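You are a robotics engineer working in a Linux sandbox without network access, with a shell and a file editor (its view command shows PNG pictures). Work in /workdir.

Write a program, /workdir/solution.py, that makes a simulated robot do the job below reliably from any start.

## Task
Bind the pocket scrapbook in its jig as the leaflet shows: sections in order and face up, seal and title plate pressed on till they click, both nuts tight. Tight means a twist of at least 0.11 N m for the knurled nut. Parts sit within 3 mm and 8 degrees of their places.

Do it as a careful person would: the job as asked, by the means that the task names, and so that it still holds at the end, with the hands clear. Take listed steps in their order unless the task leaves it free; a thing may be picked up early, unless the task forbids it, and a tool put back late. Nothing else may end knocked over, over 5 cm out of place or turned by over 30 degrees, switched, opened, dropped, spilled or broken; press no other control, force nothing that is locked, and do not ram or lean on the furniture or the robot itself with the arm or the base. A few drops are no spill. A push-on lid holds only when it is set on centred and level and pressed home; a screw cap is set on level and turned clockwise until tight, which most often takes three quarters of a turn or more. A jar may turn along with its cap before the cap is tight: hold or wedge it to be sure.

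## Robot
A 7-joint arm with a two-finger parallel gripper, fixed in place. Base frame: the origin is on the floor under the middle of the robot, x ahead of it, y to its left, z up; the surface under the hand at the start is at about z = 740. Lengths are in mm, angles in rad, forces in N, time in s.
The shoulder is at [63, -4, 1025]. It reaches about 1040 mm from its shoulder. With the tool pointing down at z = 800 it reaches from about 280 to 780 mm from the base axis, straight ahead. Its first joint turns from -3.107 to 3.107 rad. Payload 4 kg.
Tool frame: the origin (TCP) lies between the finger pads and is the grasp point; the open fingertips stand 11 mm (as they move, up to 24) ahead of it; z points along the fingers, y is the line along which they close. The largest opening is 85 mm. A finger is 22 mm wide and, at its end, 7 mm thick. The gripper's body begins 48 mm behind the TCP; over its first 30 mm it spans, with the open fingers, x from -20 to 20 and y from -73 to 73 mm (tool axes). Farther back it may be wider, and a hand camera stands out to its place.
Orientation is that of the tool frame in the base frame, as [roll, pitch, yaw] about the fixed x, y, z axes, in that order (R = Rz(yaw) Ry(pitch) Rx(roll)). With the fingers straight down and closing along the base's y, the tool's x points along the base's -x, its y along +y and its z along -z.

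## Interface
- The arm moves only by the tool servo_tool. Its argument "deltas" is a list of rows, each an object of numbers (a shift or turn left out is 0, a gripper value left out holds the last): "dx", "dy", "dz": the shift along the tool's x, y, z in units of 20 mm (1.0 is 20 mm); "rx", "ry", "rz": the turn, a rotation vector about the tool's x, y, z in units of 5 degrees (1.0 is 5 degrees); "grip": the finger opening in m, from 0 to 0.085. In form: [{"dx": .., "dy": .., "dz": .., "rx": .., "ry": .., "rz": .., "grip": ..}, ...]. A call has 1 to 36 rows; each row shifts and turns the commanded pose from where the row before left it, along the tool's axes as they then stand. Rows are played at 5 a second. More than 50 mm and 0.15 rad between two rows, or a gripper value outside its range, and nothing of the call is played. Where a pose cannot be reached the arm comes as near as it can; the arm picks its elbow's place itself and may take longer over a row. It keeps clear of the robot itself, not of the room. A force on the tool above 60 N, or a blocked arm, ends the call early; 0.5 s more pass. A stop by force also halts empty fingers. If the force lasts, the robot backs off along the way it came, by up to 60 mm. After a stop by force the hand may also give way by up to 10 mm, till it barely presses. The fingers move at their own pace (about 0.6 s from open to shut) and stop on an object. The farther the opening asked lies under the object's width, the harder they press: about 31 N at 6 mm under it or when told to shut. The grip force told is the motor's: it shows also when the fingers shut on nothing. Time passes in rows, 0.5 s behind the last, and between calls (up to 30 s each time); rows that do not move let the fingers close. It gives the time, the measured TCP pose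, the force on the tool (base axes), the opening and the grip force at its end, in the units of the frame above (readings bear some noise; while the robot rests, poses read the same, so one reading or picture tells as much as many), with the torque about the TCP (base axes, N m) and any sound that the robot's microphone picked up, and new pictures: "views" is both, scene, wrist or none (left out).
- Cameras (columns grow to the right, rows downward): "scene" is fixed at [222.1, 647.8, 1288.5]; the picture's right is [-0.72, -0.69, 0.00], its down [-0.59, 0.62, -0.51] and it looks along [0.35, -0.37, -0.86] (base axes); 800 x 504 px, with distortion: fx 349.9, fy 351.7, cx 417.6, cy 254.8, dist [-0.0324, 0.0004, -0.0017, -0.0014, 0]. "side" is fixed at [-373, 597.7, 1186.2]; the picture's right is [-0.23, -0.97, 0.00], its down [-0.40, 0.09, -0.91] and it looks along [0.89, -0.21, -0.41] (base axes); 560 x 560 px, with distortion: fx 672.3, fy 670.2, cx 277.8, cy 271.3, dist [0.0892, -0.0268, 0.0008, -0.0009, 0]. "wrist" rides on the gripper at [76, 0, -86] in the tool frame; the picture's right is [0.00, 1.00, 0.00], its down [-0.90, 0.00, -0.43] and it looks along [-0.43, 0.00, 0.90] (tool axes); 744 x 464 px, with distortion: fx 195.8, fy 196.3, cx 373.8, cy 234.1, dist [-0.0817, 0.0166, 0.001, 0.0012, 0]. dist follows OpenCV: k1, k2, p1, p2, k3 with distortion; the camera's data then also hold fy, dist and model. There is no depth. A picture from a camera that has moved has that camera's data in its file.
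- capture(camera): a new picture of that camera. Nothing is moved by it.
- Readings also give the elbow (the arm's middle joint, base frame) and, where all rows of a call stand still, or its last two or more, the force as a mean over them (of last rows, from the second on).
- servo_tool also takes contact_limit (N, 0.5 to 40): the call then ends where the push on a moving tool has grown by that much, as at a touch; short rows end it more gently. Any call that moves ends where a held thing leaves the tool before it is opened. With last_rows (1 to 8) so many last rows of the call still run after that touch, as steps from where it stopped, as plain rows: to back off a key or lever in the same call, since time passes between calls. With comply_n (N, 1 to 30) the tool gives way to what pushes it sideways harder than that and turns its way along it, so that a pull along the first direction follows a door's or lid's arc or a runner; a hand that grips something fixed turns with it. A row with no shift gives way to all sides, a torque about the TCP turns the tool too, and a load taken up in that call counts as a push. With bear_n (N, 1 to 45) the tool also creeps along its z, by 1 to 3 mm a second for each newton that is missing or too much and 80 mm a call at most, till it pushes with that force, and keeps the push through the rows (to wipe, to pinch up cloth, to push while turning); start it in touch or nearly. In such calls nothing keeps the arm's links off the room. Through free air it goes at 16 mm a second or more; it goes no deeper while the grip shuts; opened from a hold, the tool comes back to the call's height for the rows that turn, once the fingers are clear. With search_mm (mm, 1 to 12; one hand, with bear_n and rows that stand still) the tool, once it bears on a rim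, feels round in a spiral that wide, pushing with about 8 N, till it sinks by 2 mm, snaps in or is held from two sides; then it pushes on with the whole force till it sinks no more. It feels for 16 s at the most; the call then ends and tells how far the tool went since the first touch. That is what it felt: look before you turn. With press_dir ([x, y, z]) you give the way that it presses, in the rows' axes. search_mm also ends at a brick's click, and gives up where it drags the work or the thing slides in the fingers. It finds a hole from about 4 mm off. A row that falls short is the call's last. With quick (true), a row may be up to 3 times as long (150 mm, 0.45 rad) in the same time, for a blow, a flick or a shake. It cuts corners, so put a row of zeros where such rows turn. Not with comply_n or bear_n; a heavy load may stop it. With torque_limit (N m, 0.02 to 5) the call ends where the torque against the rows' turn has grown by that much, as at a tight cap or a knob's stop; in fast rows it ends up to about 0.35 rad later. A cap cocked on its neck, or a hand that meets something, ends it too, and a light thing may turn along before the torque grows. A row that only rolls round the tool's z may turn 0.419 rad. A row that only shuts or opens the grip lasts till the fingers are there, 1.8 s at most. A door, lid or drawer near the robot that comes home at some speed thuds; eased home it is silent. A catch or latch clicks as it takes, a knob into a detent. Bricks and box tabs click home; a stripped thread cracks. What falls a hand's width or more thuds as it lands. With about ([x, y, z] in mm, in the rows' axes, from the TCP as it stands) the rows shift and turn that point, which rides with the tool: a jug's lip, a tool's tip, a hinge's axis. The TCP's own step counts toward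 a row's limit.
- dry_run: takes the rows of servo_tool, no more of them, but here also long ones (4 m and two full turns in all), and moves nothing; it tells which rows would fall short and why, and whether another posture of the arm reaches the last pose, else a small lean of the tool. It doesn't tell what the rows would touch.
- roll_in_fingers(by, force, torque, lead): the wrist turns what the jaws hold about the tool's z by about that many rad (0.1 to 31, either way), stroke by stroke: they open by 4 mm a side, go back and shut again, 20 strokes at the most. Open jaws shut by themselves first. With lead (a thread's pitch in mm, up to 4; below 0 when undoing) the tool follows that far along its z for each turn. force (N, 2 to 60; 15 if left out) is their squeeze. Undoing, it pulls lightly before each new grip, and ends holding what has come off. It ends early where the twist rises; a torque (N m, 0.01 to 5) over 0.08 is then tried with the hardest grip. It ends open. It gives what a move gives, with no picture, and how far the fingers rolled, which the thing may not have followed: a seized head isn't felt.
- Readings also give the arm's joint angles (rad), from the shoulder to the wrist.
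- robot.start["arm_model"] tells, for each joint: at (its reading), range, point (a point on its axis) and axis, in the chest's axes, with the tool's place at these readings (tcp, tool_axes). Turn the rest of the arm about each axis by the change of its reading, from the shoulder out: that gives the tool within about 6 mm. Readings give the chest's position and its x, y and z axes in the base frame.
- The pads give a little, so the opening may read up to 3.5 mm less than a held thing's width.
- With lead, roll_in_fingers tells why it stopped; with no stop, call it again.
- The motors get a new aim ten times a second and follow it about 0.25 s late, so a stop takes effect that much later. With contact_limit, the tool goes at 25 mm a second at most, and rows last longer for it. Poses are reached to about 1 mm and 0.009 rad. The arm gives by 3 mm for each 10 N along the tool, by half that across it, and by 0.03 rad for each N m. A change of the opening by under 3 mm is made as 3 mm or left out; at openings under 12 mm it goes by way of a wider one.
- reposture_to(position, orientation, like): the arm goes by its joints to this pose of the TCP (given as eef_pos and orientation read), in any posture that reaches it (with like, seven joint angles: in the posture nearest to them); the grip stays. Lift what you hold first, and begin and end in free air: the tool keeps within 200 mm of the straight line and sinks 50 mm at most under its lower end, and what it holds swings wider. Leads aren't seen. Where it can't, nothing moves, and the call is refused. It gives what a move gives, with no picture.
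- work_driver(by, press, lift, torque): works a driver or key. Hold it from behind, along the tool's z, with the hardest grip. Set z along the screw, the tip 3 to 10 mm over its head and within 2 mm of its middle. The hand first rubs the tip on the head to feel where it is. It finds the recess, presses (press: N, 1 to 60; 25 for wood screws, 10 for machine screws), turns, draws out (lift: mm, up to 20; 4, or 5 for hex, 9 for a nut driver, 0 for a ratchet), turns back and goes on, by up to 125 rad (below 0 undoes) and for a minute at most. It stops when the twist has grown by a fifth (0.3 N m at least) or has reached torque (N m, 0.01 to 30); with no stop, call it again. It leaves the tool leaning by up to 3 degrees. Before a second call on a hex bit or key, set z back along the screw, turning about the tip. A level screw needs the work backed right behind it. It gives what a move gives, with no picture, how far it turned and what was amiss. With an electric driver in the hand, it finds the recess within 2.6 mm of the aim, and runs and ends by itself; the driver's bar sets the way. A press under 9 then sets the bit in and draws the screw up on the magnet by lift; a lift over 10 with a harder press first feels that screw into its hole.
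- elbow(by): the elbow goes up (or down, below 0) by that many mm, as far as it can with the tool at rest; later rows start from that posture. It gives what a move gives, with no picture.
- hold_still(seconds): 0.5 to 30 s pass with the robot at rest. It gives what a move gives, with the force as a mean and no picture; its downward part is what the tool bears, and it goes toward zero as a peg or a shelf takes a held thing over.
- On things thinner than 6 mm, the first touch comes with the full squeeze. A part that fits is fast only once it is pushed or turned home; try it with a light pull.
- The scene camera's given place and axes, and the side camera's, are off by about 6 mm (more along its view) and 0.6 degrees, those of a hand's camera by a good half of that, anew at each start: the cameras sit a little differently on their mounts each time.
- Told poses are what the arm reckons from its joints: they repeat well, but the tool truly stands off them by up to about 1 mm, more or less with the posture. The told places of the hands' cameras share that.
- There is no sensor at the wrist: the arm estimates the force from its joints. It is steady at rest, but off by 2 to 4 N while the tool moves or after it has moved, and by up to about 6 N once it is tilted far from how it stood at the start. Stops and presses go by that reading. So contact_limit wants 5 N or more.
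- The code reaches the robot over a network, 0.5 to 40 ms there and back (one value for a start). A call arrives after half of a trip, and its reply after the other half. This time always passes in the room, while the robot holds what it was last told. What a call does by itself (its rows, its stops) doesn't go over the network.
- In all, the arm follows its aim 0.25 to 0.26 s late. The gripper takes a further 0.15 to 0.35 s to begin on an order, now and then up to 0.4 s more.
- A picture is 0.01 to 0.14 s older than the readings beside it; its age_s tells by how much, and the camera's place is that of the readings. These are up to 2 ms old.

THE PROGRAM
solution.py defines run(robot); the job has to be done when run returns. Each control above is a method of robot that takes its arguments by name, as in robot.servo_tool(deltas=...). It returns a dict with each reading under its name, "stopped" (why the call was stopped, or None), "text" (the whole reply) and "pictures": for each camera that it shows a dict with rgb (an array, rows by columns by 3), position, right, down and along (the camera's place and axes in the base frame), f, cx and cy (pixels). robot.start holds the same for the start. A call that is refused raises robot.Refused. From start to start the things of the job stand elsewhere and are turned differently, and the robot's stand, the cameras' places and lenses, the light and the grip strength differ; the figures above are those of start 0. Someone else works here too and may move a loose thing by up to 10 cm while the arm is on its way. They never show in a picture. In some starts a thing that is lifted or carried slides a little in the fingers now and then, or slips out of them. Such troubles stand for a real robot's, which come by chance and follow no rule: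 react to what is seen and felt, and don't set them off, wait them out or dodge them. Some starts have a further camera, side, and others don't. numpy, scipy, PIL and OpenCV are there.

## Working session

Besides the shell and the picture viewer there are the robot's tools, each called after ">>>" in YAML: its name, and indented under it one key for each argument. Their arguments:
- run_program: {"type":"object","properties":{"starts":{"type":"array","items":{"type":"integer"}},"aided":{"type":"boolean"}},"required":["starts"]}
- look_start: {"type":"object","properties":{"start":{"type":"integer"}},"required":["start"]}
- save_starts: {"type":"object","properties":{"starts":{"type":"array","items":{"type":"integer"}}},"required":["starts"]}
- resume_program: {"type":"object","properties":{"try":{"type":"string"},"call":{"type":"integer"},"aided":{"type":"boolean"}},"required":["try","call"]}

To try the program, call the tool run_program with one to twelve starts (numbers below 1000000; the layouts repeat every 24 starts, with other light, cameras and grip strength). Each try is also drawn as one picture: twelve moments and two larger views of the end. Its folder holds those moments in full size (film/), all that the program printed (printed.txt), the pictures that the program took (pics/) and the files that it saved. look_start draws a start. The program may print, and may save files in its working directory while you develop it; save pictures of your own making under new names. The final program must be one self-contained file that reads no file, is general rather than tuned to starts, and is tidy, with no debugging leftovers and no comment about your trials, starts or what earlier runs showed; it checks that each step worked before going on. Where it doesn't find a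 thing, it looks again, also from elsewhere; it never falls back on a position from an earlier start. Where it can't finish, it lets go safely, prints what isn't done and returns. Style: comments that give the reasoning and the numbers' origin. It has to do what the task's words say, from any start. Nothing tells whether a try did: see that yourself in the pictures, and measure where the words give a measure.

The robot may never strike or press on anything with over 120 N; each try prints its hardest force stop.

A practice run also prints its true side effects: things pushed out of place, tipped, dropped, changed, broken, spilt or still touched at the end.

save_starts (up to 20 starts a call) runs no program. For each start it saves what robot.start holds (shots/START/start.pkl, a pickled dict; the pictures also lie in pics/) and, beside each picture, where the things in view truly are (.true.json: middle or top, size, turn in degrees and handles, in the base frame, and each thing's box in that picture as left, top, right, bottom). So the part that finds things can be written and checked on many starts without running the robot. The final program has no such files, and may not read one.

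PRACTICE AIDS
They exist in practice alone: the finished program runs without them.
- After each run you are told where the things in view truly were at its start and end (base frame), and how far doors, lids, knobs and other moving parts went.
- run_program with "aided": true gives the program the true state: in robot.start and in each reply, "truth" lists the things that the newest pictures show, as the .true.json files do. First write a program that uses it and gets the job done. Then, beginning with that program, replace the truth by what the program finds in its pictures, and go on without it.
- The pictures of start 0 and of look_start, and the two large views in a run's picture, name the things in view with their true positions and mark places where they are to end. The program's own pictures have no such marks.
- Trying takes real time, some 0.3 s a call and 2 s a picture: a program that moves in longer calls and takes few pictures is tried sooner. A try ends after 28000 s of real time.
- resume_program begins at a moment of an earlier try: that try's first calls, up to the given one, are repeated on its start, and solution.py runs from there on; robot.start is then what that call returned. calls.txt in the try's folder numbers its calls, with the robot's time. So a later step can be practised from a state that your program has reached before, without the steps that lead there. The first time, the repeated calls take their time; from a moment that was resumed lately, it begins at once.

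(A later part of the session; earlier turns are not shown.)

```bash
cd /workdir; tail -n 120 runs/036_start223/log.txt | cut -c1-260
```

```text
[768 c472 v14]   note brass strip on its edge []
[796 c474 v15]   note brass strip [('(39.6,-3.1,775.5 y173.5 t1.0)', 0.54)]
[796 c474 v15]   note brass strip on its edge [('(35.3,-1.7,776.2 y179.4 t0.9)', 0.67), ('(39.7,-12.7,789.4 y179.9 t3.8)', 0.67), ('(39.2,5.7,789.2 y179.8 t4.4)', 0.65), ('(51.6,-3.5,800.9 y-0.0 t0.9)', 0.55)]
[796 c474 v15]   elbow -0.43
[828 c480 v16]   note brass strip []
[831 c482 v17]   note brass strip on its edge [('(23.8,110.2,777.2 y89.7 t24.5)', 0.51)]
[834 c484 v18]   note brass strip on its edge []
[838 c486 v19]   note brass strip on its edge []
[842 c488 v20]   note brass strip on its edge []
[849 c491 v20]   elbow 0.41
[852 c494 v21]   note brass strip on its edge []
[852 c494 v21] SETBACK found no way to take the brass strip
[852 c494 v21]  recover NoneType (-14.6,142.7,853.1 y26.2 t54.5) 15.0
[865 c503 v23]   bookfit 2 [0.03 0.14] -0.1 sup 0.72 shown 0.97
[867 c505 v24]   note brass strip []
[870 c507 v25]   note brass strip on its edge [('(38.2,109.9,777.2 y89.9 t24.7)', 0.5)]
[870 c507 v25]   elbow -0.36
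[880 c511 v25]   elbow 0.47
[884 c515 v26]   note brass strip on its edge []
[894 c519 v26]   elbow -0.43
[896 c522 v27]   note brass strip on its edge []
[900 c524 v28]   note brass strip on its edge []
[909 c526 v29]   note brass strip on its edge []
[909 c526 v29]   elbow 0.36
[919 c532 v30]   note brass strip on its edge []
[922 c533 v30]   elbow 0.39
[927 c539 v31]   note brass strip on its edge []
[930 c540 v31]   elbow 0.43
[940 c549 v32]   note brass strip []
[940 c549 v32]   note brass strip on its edge [('(-37.0,14.2,786.8 y1.4 t3.4)', 0.45), ('(-36.7,2.0,786.5 y1.0 t2.7)', 0.39)]
[971 c551 v33]   note brass strip on its edge []
[974 c553 v34]   note brass strip on its edge []
[978 c555 v35]   note brass strip on its edge []
[981 c557 v36]   note brass strip on its edge []
[981 c557 v36] SETBACK found no way to take the brass strip
[981 c557 v36]  recover NoneType (-36.7,-68.0,886.7 y90.0 t0.0) 0.0
[988 c563 v38]   bookfit 2 [-0.12 -0.19] -0.1 sup 0.73 shown 0.97
[990 c565 v39]   note brass strip []
[990 c565 v39]   note brass strip on its edge [('(32.6,119.0,753.4 y95.9 t17.1)', 0.49)]
[1022 c569 v40]   note brass strip on its edge [('(33.3,118.8,753.2 y91.1 t17.9)', 0.51)]
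[1025 c571 v41]   locate q 0.27 (34.7,118.6,752.2 y91.0 t27.3) from (33.3,118.8,753.2 y91.1 t17.9)
[1026 c572 v41]  grasp brass strip (34.7,118.6,752.2 y91.0 t27.3) side -90 lean [ 0. 50.] roll -54 cover 7.7 open 15 at [ 0. -8.] doubt 9.9
[1032 c575 v41]   feel reach_down True above goal 11.3 side [0.87 3.63] F [0.9, -0.6, -1.5]
[1034 c577 v41]   grip -7 3.1 [-0.8, -0.2, 0.3]
[1034 c578 v42] SETBACK the brass strip on its edge sits askew in the fingers
[1034 c578 v42]  recover NoneType (32.3,122.2,772.5 y6.3 t27.2) 3.1
[1052 c589 v42]   feel put_down True above goal 9.8 side [-0.16  0.71] F [-1.8, -0.8, -3.1]
[1055 c591 v42]  SET ASIDE at (152.6,-26.8,767.0 y177.1 t0.0)
[1061 c597 v44]   bookfit 2 [-0.02 -0.31] -0.4 sup 0.82 shown 0.97
[1061 c597 v44]   elbow 0.39
[1065 c600 v45]   note brass strip on its edge [('(151.5,-24.8,766.1 y178.2 t7.4)', 0.52)]
[1069 c602 v46]   note brass strip on its edge [('(149.2,-26.6,767.1 y177.5 t23.9)', 0.52)]
[1072 c604 v47]   note brass strip on its edge []
[1076 c605 v47]   elbow 0.65
[1081 c610 v47]   elbow 0.8
[1086 c613 v47]   elbow 1.55
[1090 c618 v47] SETBACK the arm can't get there
[1090 c618 v47]  recover NoneType (111.2,-39.6,875.1 y22.8 t6.7) 15.3
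[1091 c619 v47]   elbow 1.76
[1095 c624 v47] SETBACK the arm can't get there
[1110 c625 v47]   straighten swivel -0.03
[1114 c629 v49]   bookfit 2 [-0.48 -0.03] 0.1 sup 0.83 shown 0.97
[1116 c631 v50]   note brass strip []
[1116 c631 v50]   note brass strip on its edge []
[1138 c633 v51]   note brass strip []
[1138 c633 v51]   note brass strip on its edge []
[1159 c635 v52]   note brass strip []
[1159 c635 v52]   note brass strip on its edge []
[1180 c637 v53]   note brass strip [('(161.5,-38.5,740.0 y176.9 t2.1)', 0.52)]
[1180 c637 v53]   note brass strip on its edge [('(156.9,-33.8,754.5 y173.9 t7.1)', 0.53)]
[1212 c639 v54]   note brass strip []
[1214 c641 v55]   note brass strip on its edge []
[1220 c644 v56]   note brass strip []
[1227 c646 v57]   note brass strip on its edge [('(155.9,-35.2,754.3 y176.7 t4.0)', 0.69)]
[1230 c648 v58]   locate q 0.24 (155.0,-33.6,753.2 y171.5 t20.1) from (155.9,-35.2,754.3 y176.7 t4.0)
[1230 c648 v58]   elbow 0.37
[1240 c652 v58]  grasp brass strip (155.0,-33.6,753.2 y171.5 t20.1) side -90 lean [ 0. 20.] roll 40 cover 9.8 open 15 at [-0.  8.] doubt 16.2
[1244 c654 v58]   feel reach_down True above goal 4.1 side [0.74 1.58] F [0.0, 0.3, 3.1]
[1246 c656 v58]   grip -7 3.1 [0.2, 0.5, 1.1]
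[1246 c657 v59] Traceback (most recent call last):
  File "solution.py", line 2627, in run
    try: _main(robot)
         ~~~~~^^^^^^^
  File "solution.py", line 2632, in _main
    _steps(job,(job.thread,STRIP))
    ~~~~~~^^^^^^^^^^^^^^^^^^^^^^^^
  File "solution.py", line 2624, in _steps
    t=job.attempt(*s); log('RESULT',t); print(t)
  File "solution.py", line 2500, in new
    r=old(*a,**k)
  File "solution.py", line 2443, in attempt
    step(*arguments)
    ~~~~^^^^^^^^^^^^
  File "solution.py", line 2279, in thread
    self.slide_on(part)
    ~~~~~~~~~~~~~^^^^^^
  File "solution.py", line 2234, in slide_on
    seated = self.offer(part, free + 3, nudge)
  File "solution.py", line 2500, in new
    r=old(*a,**k)
  File "solution.py", line 2193, in offer
    self.fetch(part)
    ~~~~~~~~~~^^^^^^
  File "solution.py", line 2031, in fetch
    self.take(part)
    ~~~~~~~~~^^^^^^
  File "solution.py", line 1944, in take
    return self.lift(track, grasp)
           ~~~~~~~~~^^^^^^^^^^^^^^
  File "solution.py", line 1937, in lift
    self.check_hold(arm.look(), first=True)
    ~~~~~~~~~~~~~~~^^^^^^^^^^^^^^^^^^^^^^^^
  File "solution.py", line 2501, in new
    if after: after(r,*a,**k)
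              ~~~~~^^^^^^^^^^
  File "solution.py", line 2566, in _ch
    log('  hold' if not r else '  hold MOVED',d.p,np.degrees(turn_vector(d.R)),*(('seen',e.p) if self.grasp.part.small else ()),'sup',round(_S[0].support,2),round(_F[1].support,2),'op',self.arm.opening)
                                                                                                                                            ^^^^^^^^^^^^^
AttributeError: 'NoneType' object has no attribute 'support'
```

```bash
cd /workdir; wc -l src/*; cat src/57_grasp*
```

```text
    14 src/00_head.py
   366 src/10_camera.py
    58 src/15_search.py
   177 src/20_arm.py
   534 src/30_parts.py
    93 src/40_book.py
   260 src/50_stock.py
   158 src/57_grasp.py
   816 src/60_job.py
  2476 total


# ---------------------------------------------------------------- choosing a grasp

FINGER_HALF = 11.0
PITCHES = either_way(3, 6, *range(10, 51, 5))
LEAST_COVER = 1.2  # mm of a part's edge that the pads need


@functools.cache
def hand_points(opening):
    """Points all over the hand, a few mm apart, in the tool frame: gripper, camera housing and wrist."""
    wrist = np.array([48 * heading(k * math.pi / 4) + z * UP for k in range(8) for z in (-110, -310)])
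    hulls = hand_hulls(opening) + [box_corners((50, 100), (-25, 25), (-75, -130)), wrist]
    points = np.vstack([(hull[:, None] * share + hull * (1 - share)).reshape(-1, 3)
                        for hull in hulls for share in np.linspace(0, 0.5, 5)])
    return np.vstack([*hulls, points[np.unique(np.round(points / 4), axis=0, return_index=True)[1]]])


@functools.cache
def tip_points(opening):
    across = np.array([0, 4, 7.5]) + opening / 2
    return box_corners(np.linspace(-FINGER_HALF, FINGER_HALF, 7), np.r_[across, -across], (fingertip(opening),))


class Relief:
    """A map of the heights round a point: all that is known to lie there but the part at that point, widened by a cell."""

    CELL, CELLS = 1.5, 170

    def __init__(self, stock, centre):
        steps = np.arange(-self.CELLS, self.CELLS + 1) * self.CELL
        points = box_corners(steps + centre[0], steps + centre[1], (JIG_TOP,))
        tops = [stock.book.height_at(points)]
        tops += [box_height(pose, half, points) for pose, half in stock.blocks(centre)
                 if level_gap(pose.p, centre) < 260 + max(half)]
        self.heights = cv2.dilate(np.maximum(np.max(tops, 0), TABLE).reshape(len(steps), -1), np.ones((3, 3)))
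        self.corner = points[0, :2]

    def at(self, points):
        cells = np.clip(np.round((points[..., :2] - self.corner) / self.CELL).astype(int), 0, 2 * self.CELLS)
        return self.heights[cells[..., 0], cells[..., 1]]

    def depth(self, points):
        """How deep (mm) the deepest of these points lies in something; below 0 if all are clear."""
        return (self.at(points) - points[..., 2]).max()

    def settled(self, part, pose, inset):
        """The pose that a part sinks to: on the plane, lowest at its middle, that clears all under it but its rim."""
        under = pose(part.underside(inset))
        rows = np.c_[np.ones(len(under)), under[:, :2] - pose.p[:2]]
        z, *slope = linprog((1, 0, 0), -rows, -self.at(under), bounds=(None, None)).x
        lean = unit(np.array([slope[1], -slope[0], 0])) * math.atan(math.hypot(*slope))
        sunk = Pose(at_height(pose.p, z + part.thick), turn(lean) @ turn(UP * pose.yaw))
        return sunk if sunk.p[2] < pose.p[2] + 2 else pose

    def slide(self, part, pose, way, inset):
        """The poses that a part takes every 5 mm as it is drawn this way, up to where it would bump into something."""
        pose = self.settled(part, pose, inset)
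        for _ in range(30):
            under, after = pose(part.underside(inset)), self.settled(part, pose.shifted(5 * way), inset)
            bumps = (self.at(under + 7 * way) > np.maximum(self.at(under), under[:, 2]) + 2).any()
            if bumps or after.p[2] > pose.p[2] + 0.3:
                return
            yield (pose := after)


class Grasp:
    """A way to hold a part. tool is the tool's pose in the part's frame.

    A pitch (about the line on which the jaws close) or a roll leans the hand back toward the robot, for parts
    that an upright hand can't reach, or away from what a part leans on.
    """

    def __init__(self, part, side, pitch, roll, shift, slack):
        pitched = downward(side) @ turn((0, math.radians(pitch), 0))
        R = pitched @ turn((math.radians(roll), 0, 0))
        higher, corner = part.width / 2 * abs(R[2, 1]), FINGER_HALF * abs(pitched[2, 0])
        depth = max(part.thick - part.tips, higher + 4 - part.stands)
        # Leaning fingers meet the part with their lowest corner, so they go on till that is at its middle.
        tip = np.array([*part.grip_at, -depth]) + shift * heading(side) + FINGER_HALF * at_height(pitched[:, 2], 0)
        self.part, self.side = part, side
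        self.width = part.width * math.cos(math.radians(roll))
        self.opening = min(round(self.width + 2 * slack), 85)
        self.tool = Pose(tip - R[:, 2] * fingertip(self.width), R)
        self.way_out = UP - 0.5 * at_height(pitched[:, 2], 0) + math.tan(math.radians(roll)) * pitched[:, 1]
        self.cover = part.stands + depth - higher + 0.75 * corner  # how much of the edge the higher pad has
        self.stroke = part.stands + depth + higher + corner  # from where the lower one clears the part
        self.room = 0.0  # under the fingertips, once they are shut
        self.upright = abs(pitch) <= part.most_pitch and abs(roll) <= part.most_roll and abs(shift) <= part.most_shift

    def over(self, pose, height=0.0, back=0.0):
        """The tool's pose on its way in to a part at pose; back draws the camera more nearly over the part."""
        return pose @ self.tool.shifted(height * self.way_out - back * self.upright * heading(self.side))

    def way_in(self, pose):
        far = ((80, 64), (50, 26)) if self.part.small else ((75, 35), (50, 17))
        return [self.over(pose, *place) for place in far] + [self.over(pose, height) for height in (30, 18, 10, 4, 0)]

    def keep_clear(self, pose, relief):
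        """Takes the part higher up where the fingertips would meet something."""
        tips = self.over(pose)(np.vstack([tip_points(self.opening), tip_points(round(self.width))]))
        room = -relief.depth(tips)
        if self.part.small:  # whatever it lies on is likely to be wider
            room = min(room, pose.local(tips)[:, 2].min() + self.part.thick)
        lift = max(0.5 - room, 0.0)
        self.tool, self.cover, self.room = self.tool.shifted(lift * UP), self.cover - lift, room + lift

    def spin_for(self, seat):
        """The seat, turned as the part allows, that suits the wrist best; None if the hand can't get there."""
        seats = [seat.spun(spin) for spin in self.part.spins]
        seats = [s for s in seats if self.upright and in_reach(self.over(s)) and in_reach(self.over(s, 50))]
        return min(seats, key=lambda s: abs(stance(self.over(s))[0]), default=None)


def crowding(tools, opening, point, stock):
    """How far (mm) the hand stands out of the space known to be free, when it works at this point."""
    points, at = hand_points(opening), stock.layout.local(point)
    hand = np.vstack([stock.layout.local(tool(points)) for tool in tools])
    height = hand[:, 2] + JIG_TOP - TABLE
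    beside = np.abs(hand[:, 0]).max() - max(FREE_SIDE, abs(at[0]) + 25)
    behind = (hand[:, 1] - 0.5 * height).max() - max(FREE_BACK, at[1] + 15)
    low = RAILS + 15 - TABLE - height[np.tile(points[:, 2] < -40, len(tools))].min()  # the body over the racks
    return max(beside, 0) + max(behind, 0) + 10 * max(low, 0)


def choose_grasp(part, pose, stock, relief, failed=(), most=150.0):
    """The easiest grasp on a part at pose, best one that can take it straight to the book; None if there is none.

    Costs are in degrees of pitch, up to most. failed holds tool poses and openings that came to nothing.
    """
    rolls = [roll for roll in part.rolls if abs(roll) <= part.most_level_roll + math.degrees(pose.tilt)]
    choices = [(abs(pitch) + 3 * abs(roll) + shift ** 2 / 100 + 3 * (part.slack - slack), side, pitch, roll, shift, slack)
               for side, pitch, roll, shift, slack
               in itertools.product(part.sides, PITCHES, rolls, part.shifts, (part.slack, 2.5))]
    chosen, least = None, most
    for cost, *choice in sorted(choices):
        if cost >= least:
            break
        grasp = Grasp(part, *choice)
        if not in_reach(grasp.over(pose)):
            continue
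        grasp.keep_clear(pose, relief)
        tool = grasp.over(pose)
        if grasp.cover < LEAST_COVER + 0.5 or not in_reach(grasp.over(pose, 25)):
            continue
        cost += abs(stance(tool)[0]) + 15 * max(3.8 - grasp.cover, 0)
        cost += 25 * (grasp.spin_for(stock.book.seat(part)) is None)  # it would have to be set down and taken again
        for other, opening in failed:  # with the hand turned half round, the fingers come to the same places
            apart = level_gap(tool.p, other.p) / 20 + np.linalg.norm(np.cross(tool.R[:, 1:].T, other.R[:, 1:].T))
            cost += ramp(apart + abs(opening - grasp.opening) / 8, 1, 0) * (20 + 5 * tool.R[:, 0] @ other.R[:, 0])
        if cost >= least:
            continue
        way = grasp.way_in(pose)
        cost += crowding([way[0], way[-1]], grasp.opening, pose.p, stock)
        if cost < least and relief.depth(np.vstack([step(hand_points(grasp.opening)) for step in way])) < 0.5:
            chosen, least = grasp, cost
    return chosen
```

```bash
cd /workdir; sed -n 1,420p src/60_job.py
```

```text
# ---------------------------------------------------------------- the job

OVER_POSTS = JIG_TOP + POST_HEIGHT + 14  # the height at which the empty fingers cross the table
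CARRY_HEIGHT = JIG_TOP + 5  # only the book stands higher
SAG = 15.0  # mm kept under a load that crosses the book; it may slide 7 mm down the pads, and tip as much again
# Places for the TCP in the jig's frame. From 150 mm up the camera shows 300 mm to either side, and from 110 mm
# before the TCP to 185 mm behind it.
RACK_LOOKOUTS = [(-215, -120, 150), (-215, 10, 150), (215, 10, 150), (215, -120, 150)]
LOOKOUTS = [(0, -130, 150), (0, 50, 150), (-270, 50, 160), (-290, -130, 160), (250, -130, 150), (250, 50, 150),
            (0, -60, 230), (-300, -40, 230)]
# From lower down the hand shades what the light burns out.
LOW_LOOKOUTS = [(x, y, 105) for y, way in ((-190, 1), (-70, -1), (50, 1)) for x in range(-340, 341, 136)[::way]]
FIRST_LOOK = {BACK: (-215, -120, 0), PLATE: (0, -130, 0), SEAL: (0, -130, 0)}  # where the kit lays them out
# Sideways shifts (mm) for further tries at a seat, a little under the 1.3 mm that the posts' cones take up.
# Along the jaws comes first, since they centre a part across.
NUDGES = [(0, 0, 0), (0, 0, 0), (0, -1.1, 0), (0, 1.1, 0), (-1.1, 0, 0), (1.1, 0, 0)]
# The same for a nut, in the tool's axes.
NUT_NUDGES = [0 * UP] + [mm * heading(math.radians(degrees)) for mm, turns in (
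    (1.3, (0, 180, 90, 270)), (2.2, (0, 180, 45, 225, 135, 315, 90, 270))) for degrees in turns]
TIGHT = 0.11  # N m
NUT_TORQUE = 1.55 * TIGHT
NUT_PITCH = 1.0  # mm a turn
GATE = 165.0  # mm from its seat, a carried part is clear of the book even if that was moved by 100 mm


class Job:
    def __init__(self, robot):
        self.arm = Arm(robot)
        self.book = self.stock = None
        self.grasp = self.track = None  # the grasp in use, and what was known of the held part
        self.held = self.seen = None  # that part's pose in the tool frame, and its pose as the camera shows it
        self.spin = 0.0  # of its seat
        self.searched = []  # the places from which the part in work has been looked for
        self.dragged = []  # the pose that a part had before each drag, and the way that it was drawn
        self.book_views = []  # of the book as it is now
        self.wary = True  # whether pictures past the held part are believed when they don't show the book

    # ------------------------------------------------------------ getting about

    def travel(self, goal, **options):
        """With empty fingers: up, across above the posts, and down."""
        tips = box_corners((-FINGER_HALF, FINGER_HALF), (-45, 45), (fingertip(0),))
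        corners = [pose.shifted(max(OVER_POSTS - pose(tips)[:, 2].min(), 0) * UP) for pose in (self.arm.aim, goal)]
        if options and corners[0].p[2] > self.arm.aim.p[2] + 10:  # the fingers move only once they are clear
            self.arm.move(corners[0])
        self.arm.move(*corners, goal, **options)

    def lowest(self, tool):
        """The least height of the TCP at which the hand and its load pass this place."""
        points = tool(np.vstack([hand_points(round(self.arm.opening)), self.held(self.grasp.part.underside())]))
        floor = np.maximum(self.book.height_at(points, 4) + SAG, CARRY_HEIGHT)
        return tool.p[2] + (floor - points[:, 2]).max()

    def carry(self, goal):
        """Takes the held part straight to the goal, low over the table and in steps over the book."""
        start = self.arm.aim
        floor = min(start.p[2], goal.p[2])
        corners = [start.at_height(max(self.lowest(start), floor))] * 2
        poses = [corners[-1]] + between(corners[-1], goal, 4.0)
        for before, after in zip(poses, poses[1:]):
            old, new = corners[-1].p[2], max(self.lowest(after), floor)
            if abs(new - old) > 2:  # the arm cuts a step's upper corner unless it rests there
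                corners += [(before if new > old else after).at_height(z) for z in (old, max(old, new), new)]
        self.arm.move(*corners, goal.at_height(corners[-1].p[2]), goal)

    def look_from(self, place):
        layout = self.stock.layout if self.stock else self.book.pose
        self.travel(Pose(layout(place), downward(layout.yaw + math.pi / 2)), grip=0)
        return self.arm.look()

    def lookout(self, point, offset=(0, 0, 0)):
        """The place that has the camera 190 mm over the point, so that the fingers hide nothing."""
        x, y, z = self.stock.layout.local(point) + offset
        return x, min(y - 70, 90), max(z, 0) + 100

    def look_closely(self, point, offset=(0, 0, 0)):
        return self.look_from(self.lookout(point, offset))

    # ------------------------------------------------------------ finding the jig

    def jig_guesses(self, views):
        """Likely poses of the jig, best first. Its y points away from the robot, as the leaflet shows it."""
        fits = []
        for view in views:
            plan = Plan(view, at_height(view.camera.p, JIG_TOP + BRACKET_HEIGHT), 650, 2.0)
            flat = JIG_BRACKETS + JIG_PLATE
            fits += [(plan.score(flat, pose), pose) for pose in plan.matches(flat, half_turn(4), 0.3, 40, 3)]
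        poses = [Pose.level(at_height(pose.p, JIG_TOP), pose.yaw) for _, pose in sorted(fits, key=lambda f: -f[0])]
        return [pose.spun(math.pi * (pose.local(SHOULDER)[1] > 0)) for pose in poses
                if 300 < level_gap(pose.p, SHOULDER) < REACH]

    def find_jig(self):
        arm = self.arm
        pictures = arm.robot.start["pictures"]
        views = [View(pictures["scene"]), arm.look()]
        arm.straighten()  # it may start with the elbow swung out, or a joint near its end
        home = arm.aim
        for roll in (None, 0.0, 1.6, -1.6):
            if roll is not None:
                self.travel(Pose(home.p, downward(bearing(home.p - SHOULDER) + roll)))
                views = [arm.look()]
            for guess in self.jig_guesses(views)[:2]:
                self.book = Book(guess)
                high = self.look_from((0, -60, 200))
                for pose in self.jig_guesses([high])[:1]:
                    if self.calibrate(pose, high):
                        self.stock = Stock(self.book, table_colour(high, self.book.pose))
                        self.stock.note_bare(high)
                        return
        raise Setback("the jig is not in sight")

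    def calibrate(self, guess, high):
        """Pictures of the jig from several sides and heights give both its pose and the camera's true mount."""
        fit = Fit([high], jig_shape, guess, (10, 10, 15, 0.002, 0.002, 0.1), (8, 5, 3, 2, 1.5))
        if fit.support < 0.5:
            return False
        away, views = bearing(guess.p - SHOULDER), [high]
        for degrees, height in ((90, 105), (30, 105), (-30, 105), (-90, 105), (-90, 40), (30, 40)):
            self.travel(Pose(guess.p + height * UP, downward(away + math.radians(degrees))), grip=70 * (height < 50))
            views.append(self.arm.look())
        fit = Fit(views, jig_shape, guess, (10, 10, 0.1, 0.002, 0.002, 0.1), (12, 8, 5, 3, 2, 1.5), np.zeros(6))
        if fit.support < 0.5:
            return False
        self.arm.mount = fit.mount
        self.book.stand_at(fit.pose)
        return True

    # ------------------------------------------------------------ finding parts

    def rests(self, part):
        """The heights that a part may lie on."""
        rests = [TABLE, RAILS] if part is not BACK else [TABLE + 1, RAILS, RAILS + 10]  # it may lie aslant
        if self.stock.last_seen and level_gap(self.stock.last_seen.p, self.book.pose.p) < 130:
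            rests += list(np.arange(JIG_TOP + self.book.top, JIG_TOP - 5, -12))
            rests += [JIG_TOP + (self.book.top + POST_HEIGHT) / 2] * (not part.small)  # propped on the posts
        return rests

    def survey_boards(self):
        """Sees every board from close by, and again from other sides while it isn't clear which is which."""
        stock = self.stock
        for place in RACK_LOOKOUTS:
            view = self.look_from(place)
            stock.note(view, BOARDS[0], view.camera.p, 260, [RAILS])
            stock.note_bare(view)
        tracks = stock.named(BOARDS[0]).values()
        for offset in ((0, 0, 0), (-30, 25, 0), (30, 25, 0), (0, 55, 0)):  # the hand's shadow moves along
            for track in sorted(tracks, key=lambda track: -stock.layout.local(track.pose.p)[0]):
                view = self.look_closely(track.pose.p, offset)
                track.strikes += track not in stock.note(view, BOARDS[0], track.pose.p, 130, [RAILS])
            tracks = stock.unclear()
        view = self.look_from(LOOKOUTS[0])
        stock.note(view, PLATE, stock.layout(FIRST_LOOK[PLATE]), 100, [RAILS])
        stock.note_racks()
        for track in stock.named(PLATE).values():
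            stock.note_tray(track.pose)

    def find(self, part):
        """The part's form and track. If it has none, looks round where it was last, then all over the table."""
        stock, last = self.stock, self.stock.last_seen
        start = last.p if last else stock.layout(FIRST_LOOK.get(part, (0, 50, 0)))
        places = [self.lookout(start, offset) for offset in ((0, 0, 0), (-60, -25, 0), (60, 25, 0)) if last]
        places += sorted(LOOKOUTS, key=lambda place: level_gap(stock.layout(place), start) + 3 * place[2]) + LOW_LOOKOUTS
        for place in places:
            if place not in self.searched and not stock.likeliest(part):
                self.searched.append(place)
                view = self.look_from(place)
                for form in (part, *part.upset) if part in stock.disturbed else (part,):
                    stock.note(view, form, view.camera.p, 1.8 * min(place[2], 160), self.rests(form))
        if not stock.likeliest(part):
            self.searched, stock.last_seen = [], last or Pose(start, stock.layout.R)
            stock.start_over(part)
            raise Missing(f"the {part.name} is not in sight")
        return stock.likeliest(part)

    # ------------------------------------------------------------ taking and setting down

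    def plan(self, part, track):
        """A grasp for the part; None if there is none, or if three have failed where it lies."""
        relief = Relief(self.stock, track.pose.p)
        return choose_grasp(part, track.pose, self.stock, relief, track.failed) if len(track.failed) < 3 else None

    def glimpse(self, part, track, grasp):
        """A picture from the start of the grasp's way in, if that bears the track out. Otherwise it counts against it."""
        stock, planned, view = self.stock, track.pose, None
        try:
            if grasp:
                self.travel(grasp.way_in(planned)[0], grip=grasp.opening)
            picture = self.arm.look() if grasp else self.look_closely(planned.p)
            if track in stock.note(picture, part, planned.p, 130, [planned.p[2] - part.thick]):
                view = picture
        finally:  # also where the hand didn't get there
            if view is None:
                track.strikes += 2
                track.failed += [(grasp.over(planned), grasp.opening)] if grasp else []
                stock.last_seen = stock.last_seen or planned
        return view

    def close_in(self, wanted):
        """Comes to 30 mm over the part with a grasp for it. It is looked at anew, for it may have been moved."""
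        arm, stock = self.arm, self.stock
        for _ in range(12):
            part, track = self.find(wanted)
            planned, grasp = track.pose, self.plan(part, track)
            views = [self.glimpse(part, track, grasp)]
            if views[0] is None:
                continue
            if stock.likeliest(wanted) != (part, track) or not alike(track.pose, planned, 6, 0.12):
                continue
            if grasp:
                arm.move(grasp.over(track.pose, 30))
            views.append(arm.look() if grasp else self.look_closely(planned.p, (45, 20, -15)))
            fit = part.locate(views, track.pose)
            track.pose, quality = fit.pose, max(fit.quality, fit.edges_alone)
            if part in BOARDS:
                track.learn(*looks(views[1], fit.pose, stock.table))
            final = self.plan(part, track)
            # A false grip on the book, or a false drag, would do harm, so these take a surer fit.
            if quality < (part.least if final and self.book.height_at(fit.pose.p) < JIG_TOP + 6 else part.least + 0.18):
                track.strikes += 1
            elif stock.likeliest(wanted) != (part, track):
                continue
            elif not final:
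                self.drag(part, track)
            else:
                if not alike(final.over(fit.pose, 30), arm.aim, 25, 0.3):
                    self.travel(final.way_in(fit.pose)[0], grip=final.opening)
                arm.move(final.over(fit.pose, 30), grip=final.opening)
                return track, final
        raise Setback(f"found no way to take the {wanted.name}")

    def reach_down(self, track, grasp):
        """Lowers the open fingers round the part. False if they land on something too high for a grip."""
        arm, part = self.arm, grasp.part
        arm.settle(grasp.over(track.pose, grasp.stroke + 8), within=0.8)
        growth = fingertip(grasp.width) - fingertip(grasp.opening)  # the fingers reach farther as they shut
        # Pictures tell heights only to 3 mm, so fingertips that may end just over something feel for it.
        beyond = 11 if part.small else (growth + 8) * (grasp.cover < 6 or bool(self.stock.last_seen))
        if part in (PLATE, SEAL) and part not in self.stock.disturbed:
            beyond = 0  # its stand is narrower than itself
        touched = arm.feel(grasp.over(track.pose, -beyond), step=3 if beyond else 5)
        height = track.pose.local(arm.pose.p)[2] - grasp.tool.p[2] + growth  # at which shut fingers would touch
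        if part.small:
            if touched and height + grasp.room > 4.5:
                return False
            track.pose = track.pose.shifted(touched * (height + grasp.room) * UP)
            arm.move(grasp.over(track.pose))
        elif touched or beyond:
            if touched and height > grasp.cover:
                return False
            arm.move(grasp.over(track.pose, touched * max(height + 0.5, min(grasp.room - 4, 0))))
        return True

    def grip_on(self, track, grasp):
        """Shuts the fingers on the part that they stand over. False if they don't get round it."""
        arm = self.arm
        track.failed.append((grasp.over(track.pose), grasp.opening))
        if self.reach_down(track, grasp):
            arm.grip(grasp.width - 10)
            if max(grasp.width - 3.5, 1) < arm.opening < grasp.part.width + 2:
                return True
            arm.grip(grasp.opening)
        arm.move(grasp.over(track.pose, 40), step=15)
        return False

    def lift(self, track, grasp):
        arm, stock, part = self.arm, self.stock, grasp.part
        self.searched = []
        self.grasp, self.track, self.held = grasp, track, arm.pose.inverse() @ track.pose
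        self.held.p[1] = grasp.tool.inverse().p[1]  # the jaws centre it
        self.seen = self.held
        stock.forget(part, track)
        if part is PLATE and part not in stock.disturbed:
            stock.note_tray(track.pose)
        stock.disturbed.add(part)
        self.check_hold(arm.look(), first=True)
        arm.move(arm.aim.at_height(max(self.lowest(arm.aim), arm.aim.p[2] + 8)), step=10)

    def take(self, part):
        for _ in range(8):
            track, grasp = self.close_in(part)
            if self.grip_on(track, grasp):
                return self.lift(track, grasp)
        track.strikes += 1
        raise Setback(f"the fingers don't get round the {part.name}")

    def holding(self):
        return self.grasp is not None and self.arm.opening > self.grasp.width - 6

    def check_hold(self, view, first=False):
        """Sees how the part sits in the fingers. True if it has slid along them or turned between them."""
        arm, part = self.arm, self.grasp.part
        if not self.holding():
            raise Setback(f"the {part.name} has left the fingers")
        before, pads = arm.pose @ self.seen, self.seen.local((0, 0, fingertip(part.width) - 8))
        fit = steady = part.fit([view], before, JUST_GRIPPED if first else UNMOVED, NEARBY[not first:])
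        for gain in (0.15, 0.05):  # the second search goes on from where the first ended
            moved = part.in_jaws(view, before if fit is steady else fit.pose, self.grasp.side, pads)
            if moved.support < fit.support + gain:
                break
            fit = moved
        if fit.support < 0.4:
            if part.small:  # the fingers shade it, and it can't be far off while they hold it
                return False
            raise Setback(f"the {part.name} sits askew in the fingers")
        seen = arm.pose.inverse() @ fit.pose
        # The camera sees a held part from the side. A small one was better seen from above, before the grip.
        if fit is not steady or (not part.small and (first or not alike(fit.pose, before, 1.0, 0.02))):
            self.held, self.seen = seen @ self.seen.inverse() @ self.held, seen
        elif first:
            self.seen = seen
        return not alike(fit.pose, before, 1.5, 0.03)

    def tool_for(self, pose):
        return pose @ self.held.inverse()

    def let_go(self):
        opening, self.grasp = self.grasp.opening, None
        self.arm.grip(opening)

    def spare_places(self):
        """Level poses for the held part with nothing near them: on the racks first, and the nearest first."""
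        part, stock = self.grasp.part, self.stock
        rest = RAILS if part.half[1] > 40 else RACK_FLOOR  # a shorter part fits between a row's rails
        racks = [rack.at_height(rest + part.thick) @ Pose(slot) for rack in stock.racks for slot in RACK_SLOTS]
        table = [Pose.level(at_height(point, TABLE + part.thick), stock.layout.yaw) for point in stock.bare]
        taken = [track.pose.p for _, track in stock.lying()]
        for poses in (racks, table):
            for pose in sorted(poses, key=lambda pose: level_gap(pose.p, self.arm.pose.p)):
                if (all(level_gap(pose.p, point) > 75 for point in taken)
                        and not self.book.height_at(pose(part.underside()), 20).any()):
                    yield pose

    def put_down(self, pose):
        arm, tool = self.arm, self.tool_for(pose)
        self.carry(tool.at_height(max(self.lowest(tool), tool.p[2] + 5)))
        arm.feel(tool.shifted(-4 * UP), step=4)
        self.let_go()
        arm.rise(30)

    def set_aside(self):
        """Sets the held part down, best where an upright hand can take it to the book."""
        part, stock = self.grasp.part, self.stock
        spins = (0.0, math.pi) if len(part.spins) <= 2 else part.spins[::3]
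        poses = (pose.spun(spin) for pose in self.spare_places() for spin in spins)
        poses = list(itertools.islice((pose for pose in poses if in_reach(self.tool_for(pose))
                                       and in_reach(self.tool_for(pose).shifted(30 * UP))), 150))
        # It may come to lie a little farther off than meant.
        farther = [pose.shifted(8 * unit(at_height(pose.p - SHOULDER, 0))) for pose in poses]
        handy = (pose for pose, far in zip(poses, farther) if choose_grasp(part, far, stock, Relief(stock, far.p), most=25))
        pose = next(handy, poses[0] if poses else self.track.pose)
        self.put_down(pose)
        stock.put(part, self.track, pose)

    def fits_book(self):
        """Finds the turn of the held part's seat that the wrist can reach. False if the grip doesn't allow any."""
        part, seat = self.grasp.part, self.book.seat(self.grasp.part)
        spun = self.grasp.spin_for(seat)
        if spun is None:
            return False
        self.spin, tool = spun.yaw - seat.yaw, self.tool_for(spun)
        tips = spun.local(tool((0, 0, fingertip(part.width))))[2] + part.thick
        leans = np.degrees(np.abs(stance(tool)[1][:2]))
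        return all(leans < (part.most_roll + 3, part.most_pitch + 4)) and (tips > -2 or not part.small)

    def fetch(self, part):
        """Gets the part into an upright hand, if need be by setting it down and taking it again."""
        for _ in range(4):
            if not self.grasp:
                self.take(part)
            if self.grasp.part is not part:
                self.set_right()
            elif self.fits_book():
                return
            else:
                self.set_aside()
        raise Setback(f"found no grip on the {part.name} that fits into the book")

    def roomy_place(self, lean, *other_holds):
        """A pose for the held part at a spare place, turned by lean, that leaves the hand room with each hold."""
        part, points = self.grasp.part, hand_points(self.grasp.opening)
        spare = 5 * (points[:, 2:] < -40) * UP  # the fingers may touch down, but nothing else
        for place in self.spare_places():
            relief, away = Relief(self.stock, place.p), bearing(place.p - SHOULDER)
            for degrees, sense in itertools.product(either_way(30, 60, 90, 120), (-1, 1)):
                R = turn((away + math.radians(degrees)) * UP) @ turn(sense * np.r_[lean, 0]) @ turn(-self.grasp.side * UP)
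                pose = Pose(place.p, R).shifted(relief.depth(Pose(place.p, R)(part.corners())) * UP)
                tools = [pose @ hold for hold in (self.held.inverse(), *other_holds)]
                lift = max(0.0, *(relief.depth(tool(points) - spare) for tool in tools))
                # A leaning part may fall the last few mm, as it has to fall over anyway.
                if (lift < (10 if any(lean) else 1) and crowding(tools, self.grasp.opening, place.p, self.stock) < 50
                        and all(in_reach(tool.shifted(rise * UP)) for tool in tools for rise in (0, 40))):
                    return pose.shifted(lift * UP)
        raise Setback(f"found no place to turn the {part.name}")

    def set_right(self):
        """Sets a part that has fallen the wrong way up down at such a lean that it falls the right way."""
        form, track = self.grasp.part, self.track
        if max(form.lean) > 1.3:  # over the table the hand leans by 1.25 rad at most, and by 0.8 toward its camera
            grasp = Grasp(form, self.grasp.side, -45, 0, 0, form.slack)
            pose = self.roomy_place((0, 0), grasp.tool)
            self.put_down(pose)
            self.stock.put(form, track, pose)
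            self.arm.move(grasp.over(pose, 30))
            if not self.grip_on(track, grasp):
                return
            self.lift(track, grasp)
        pose = self.roomy_place(form.lean)
        self.put_down(pose)
        self.stock.last_seen = pose

    def drag_ends(self, part, pose, relief):
        """The poses to which the part can slide without pushing anything, first those where it can be taken."""
        stock, ends, others = self.stock, [], []
        here = stock.layout.local(pose.p)[1]
        # As a last resort a board may brush along an edge, which guides it.
        for eighth, (inset, cost) in itertools.product(range(8), ((2.5, 0), (0.3 * min(part.half), 200))):
            way = heading(pose.yaw + eighth * math.pi / 4)
            if any(alike(pose, start, 10, 0.2) and way @ unit(tried) > 0.9 for start, tried in self.dragged):
```

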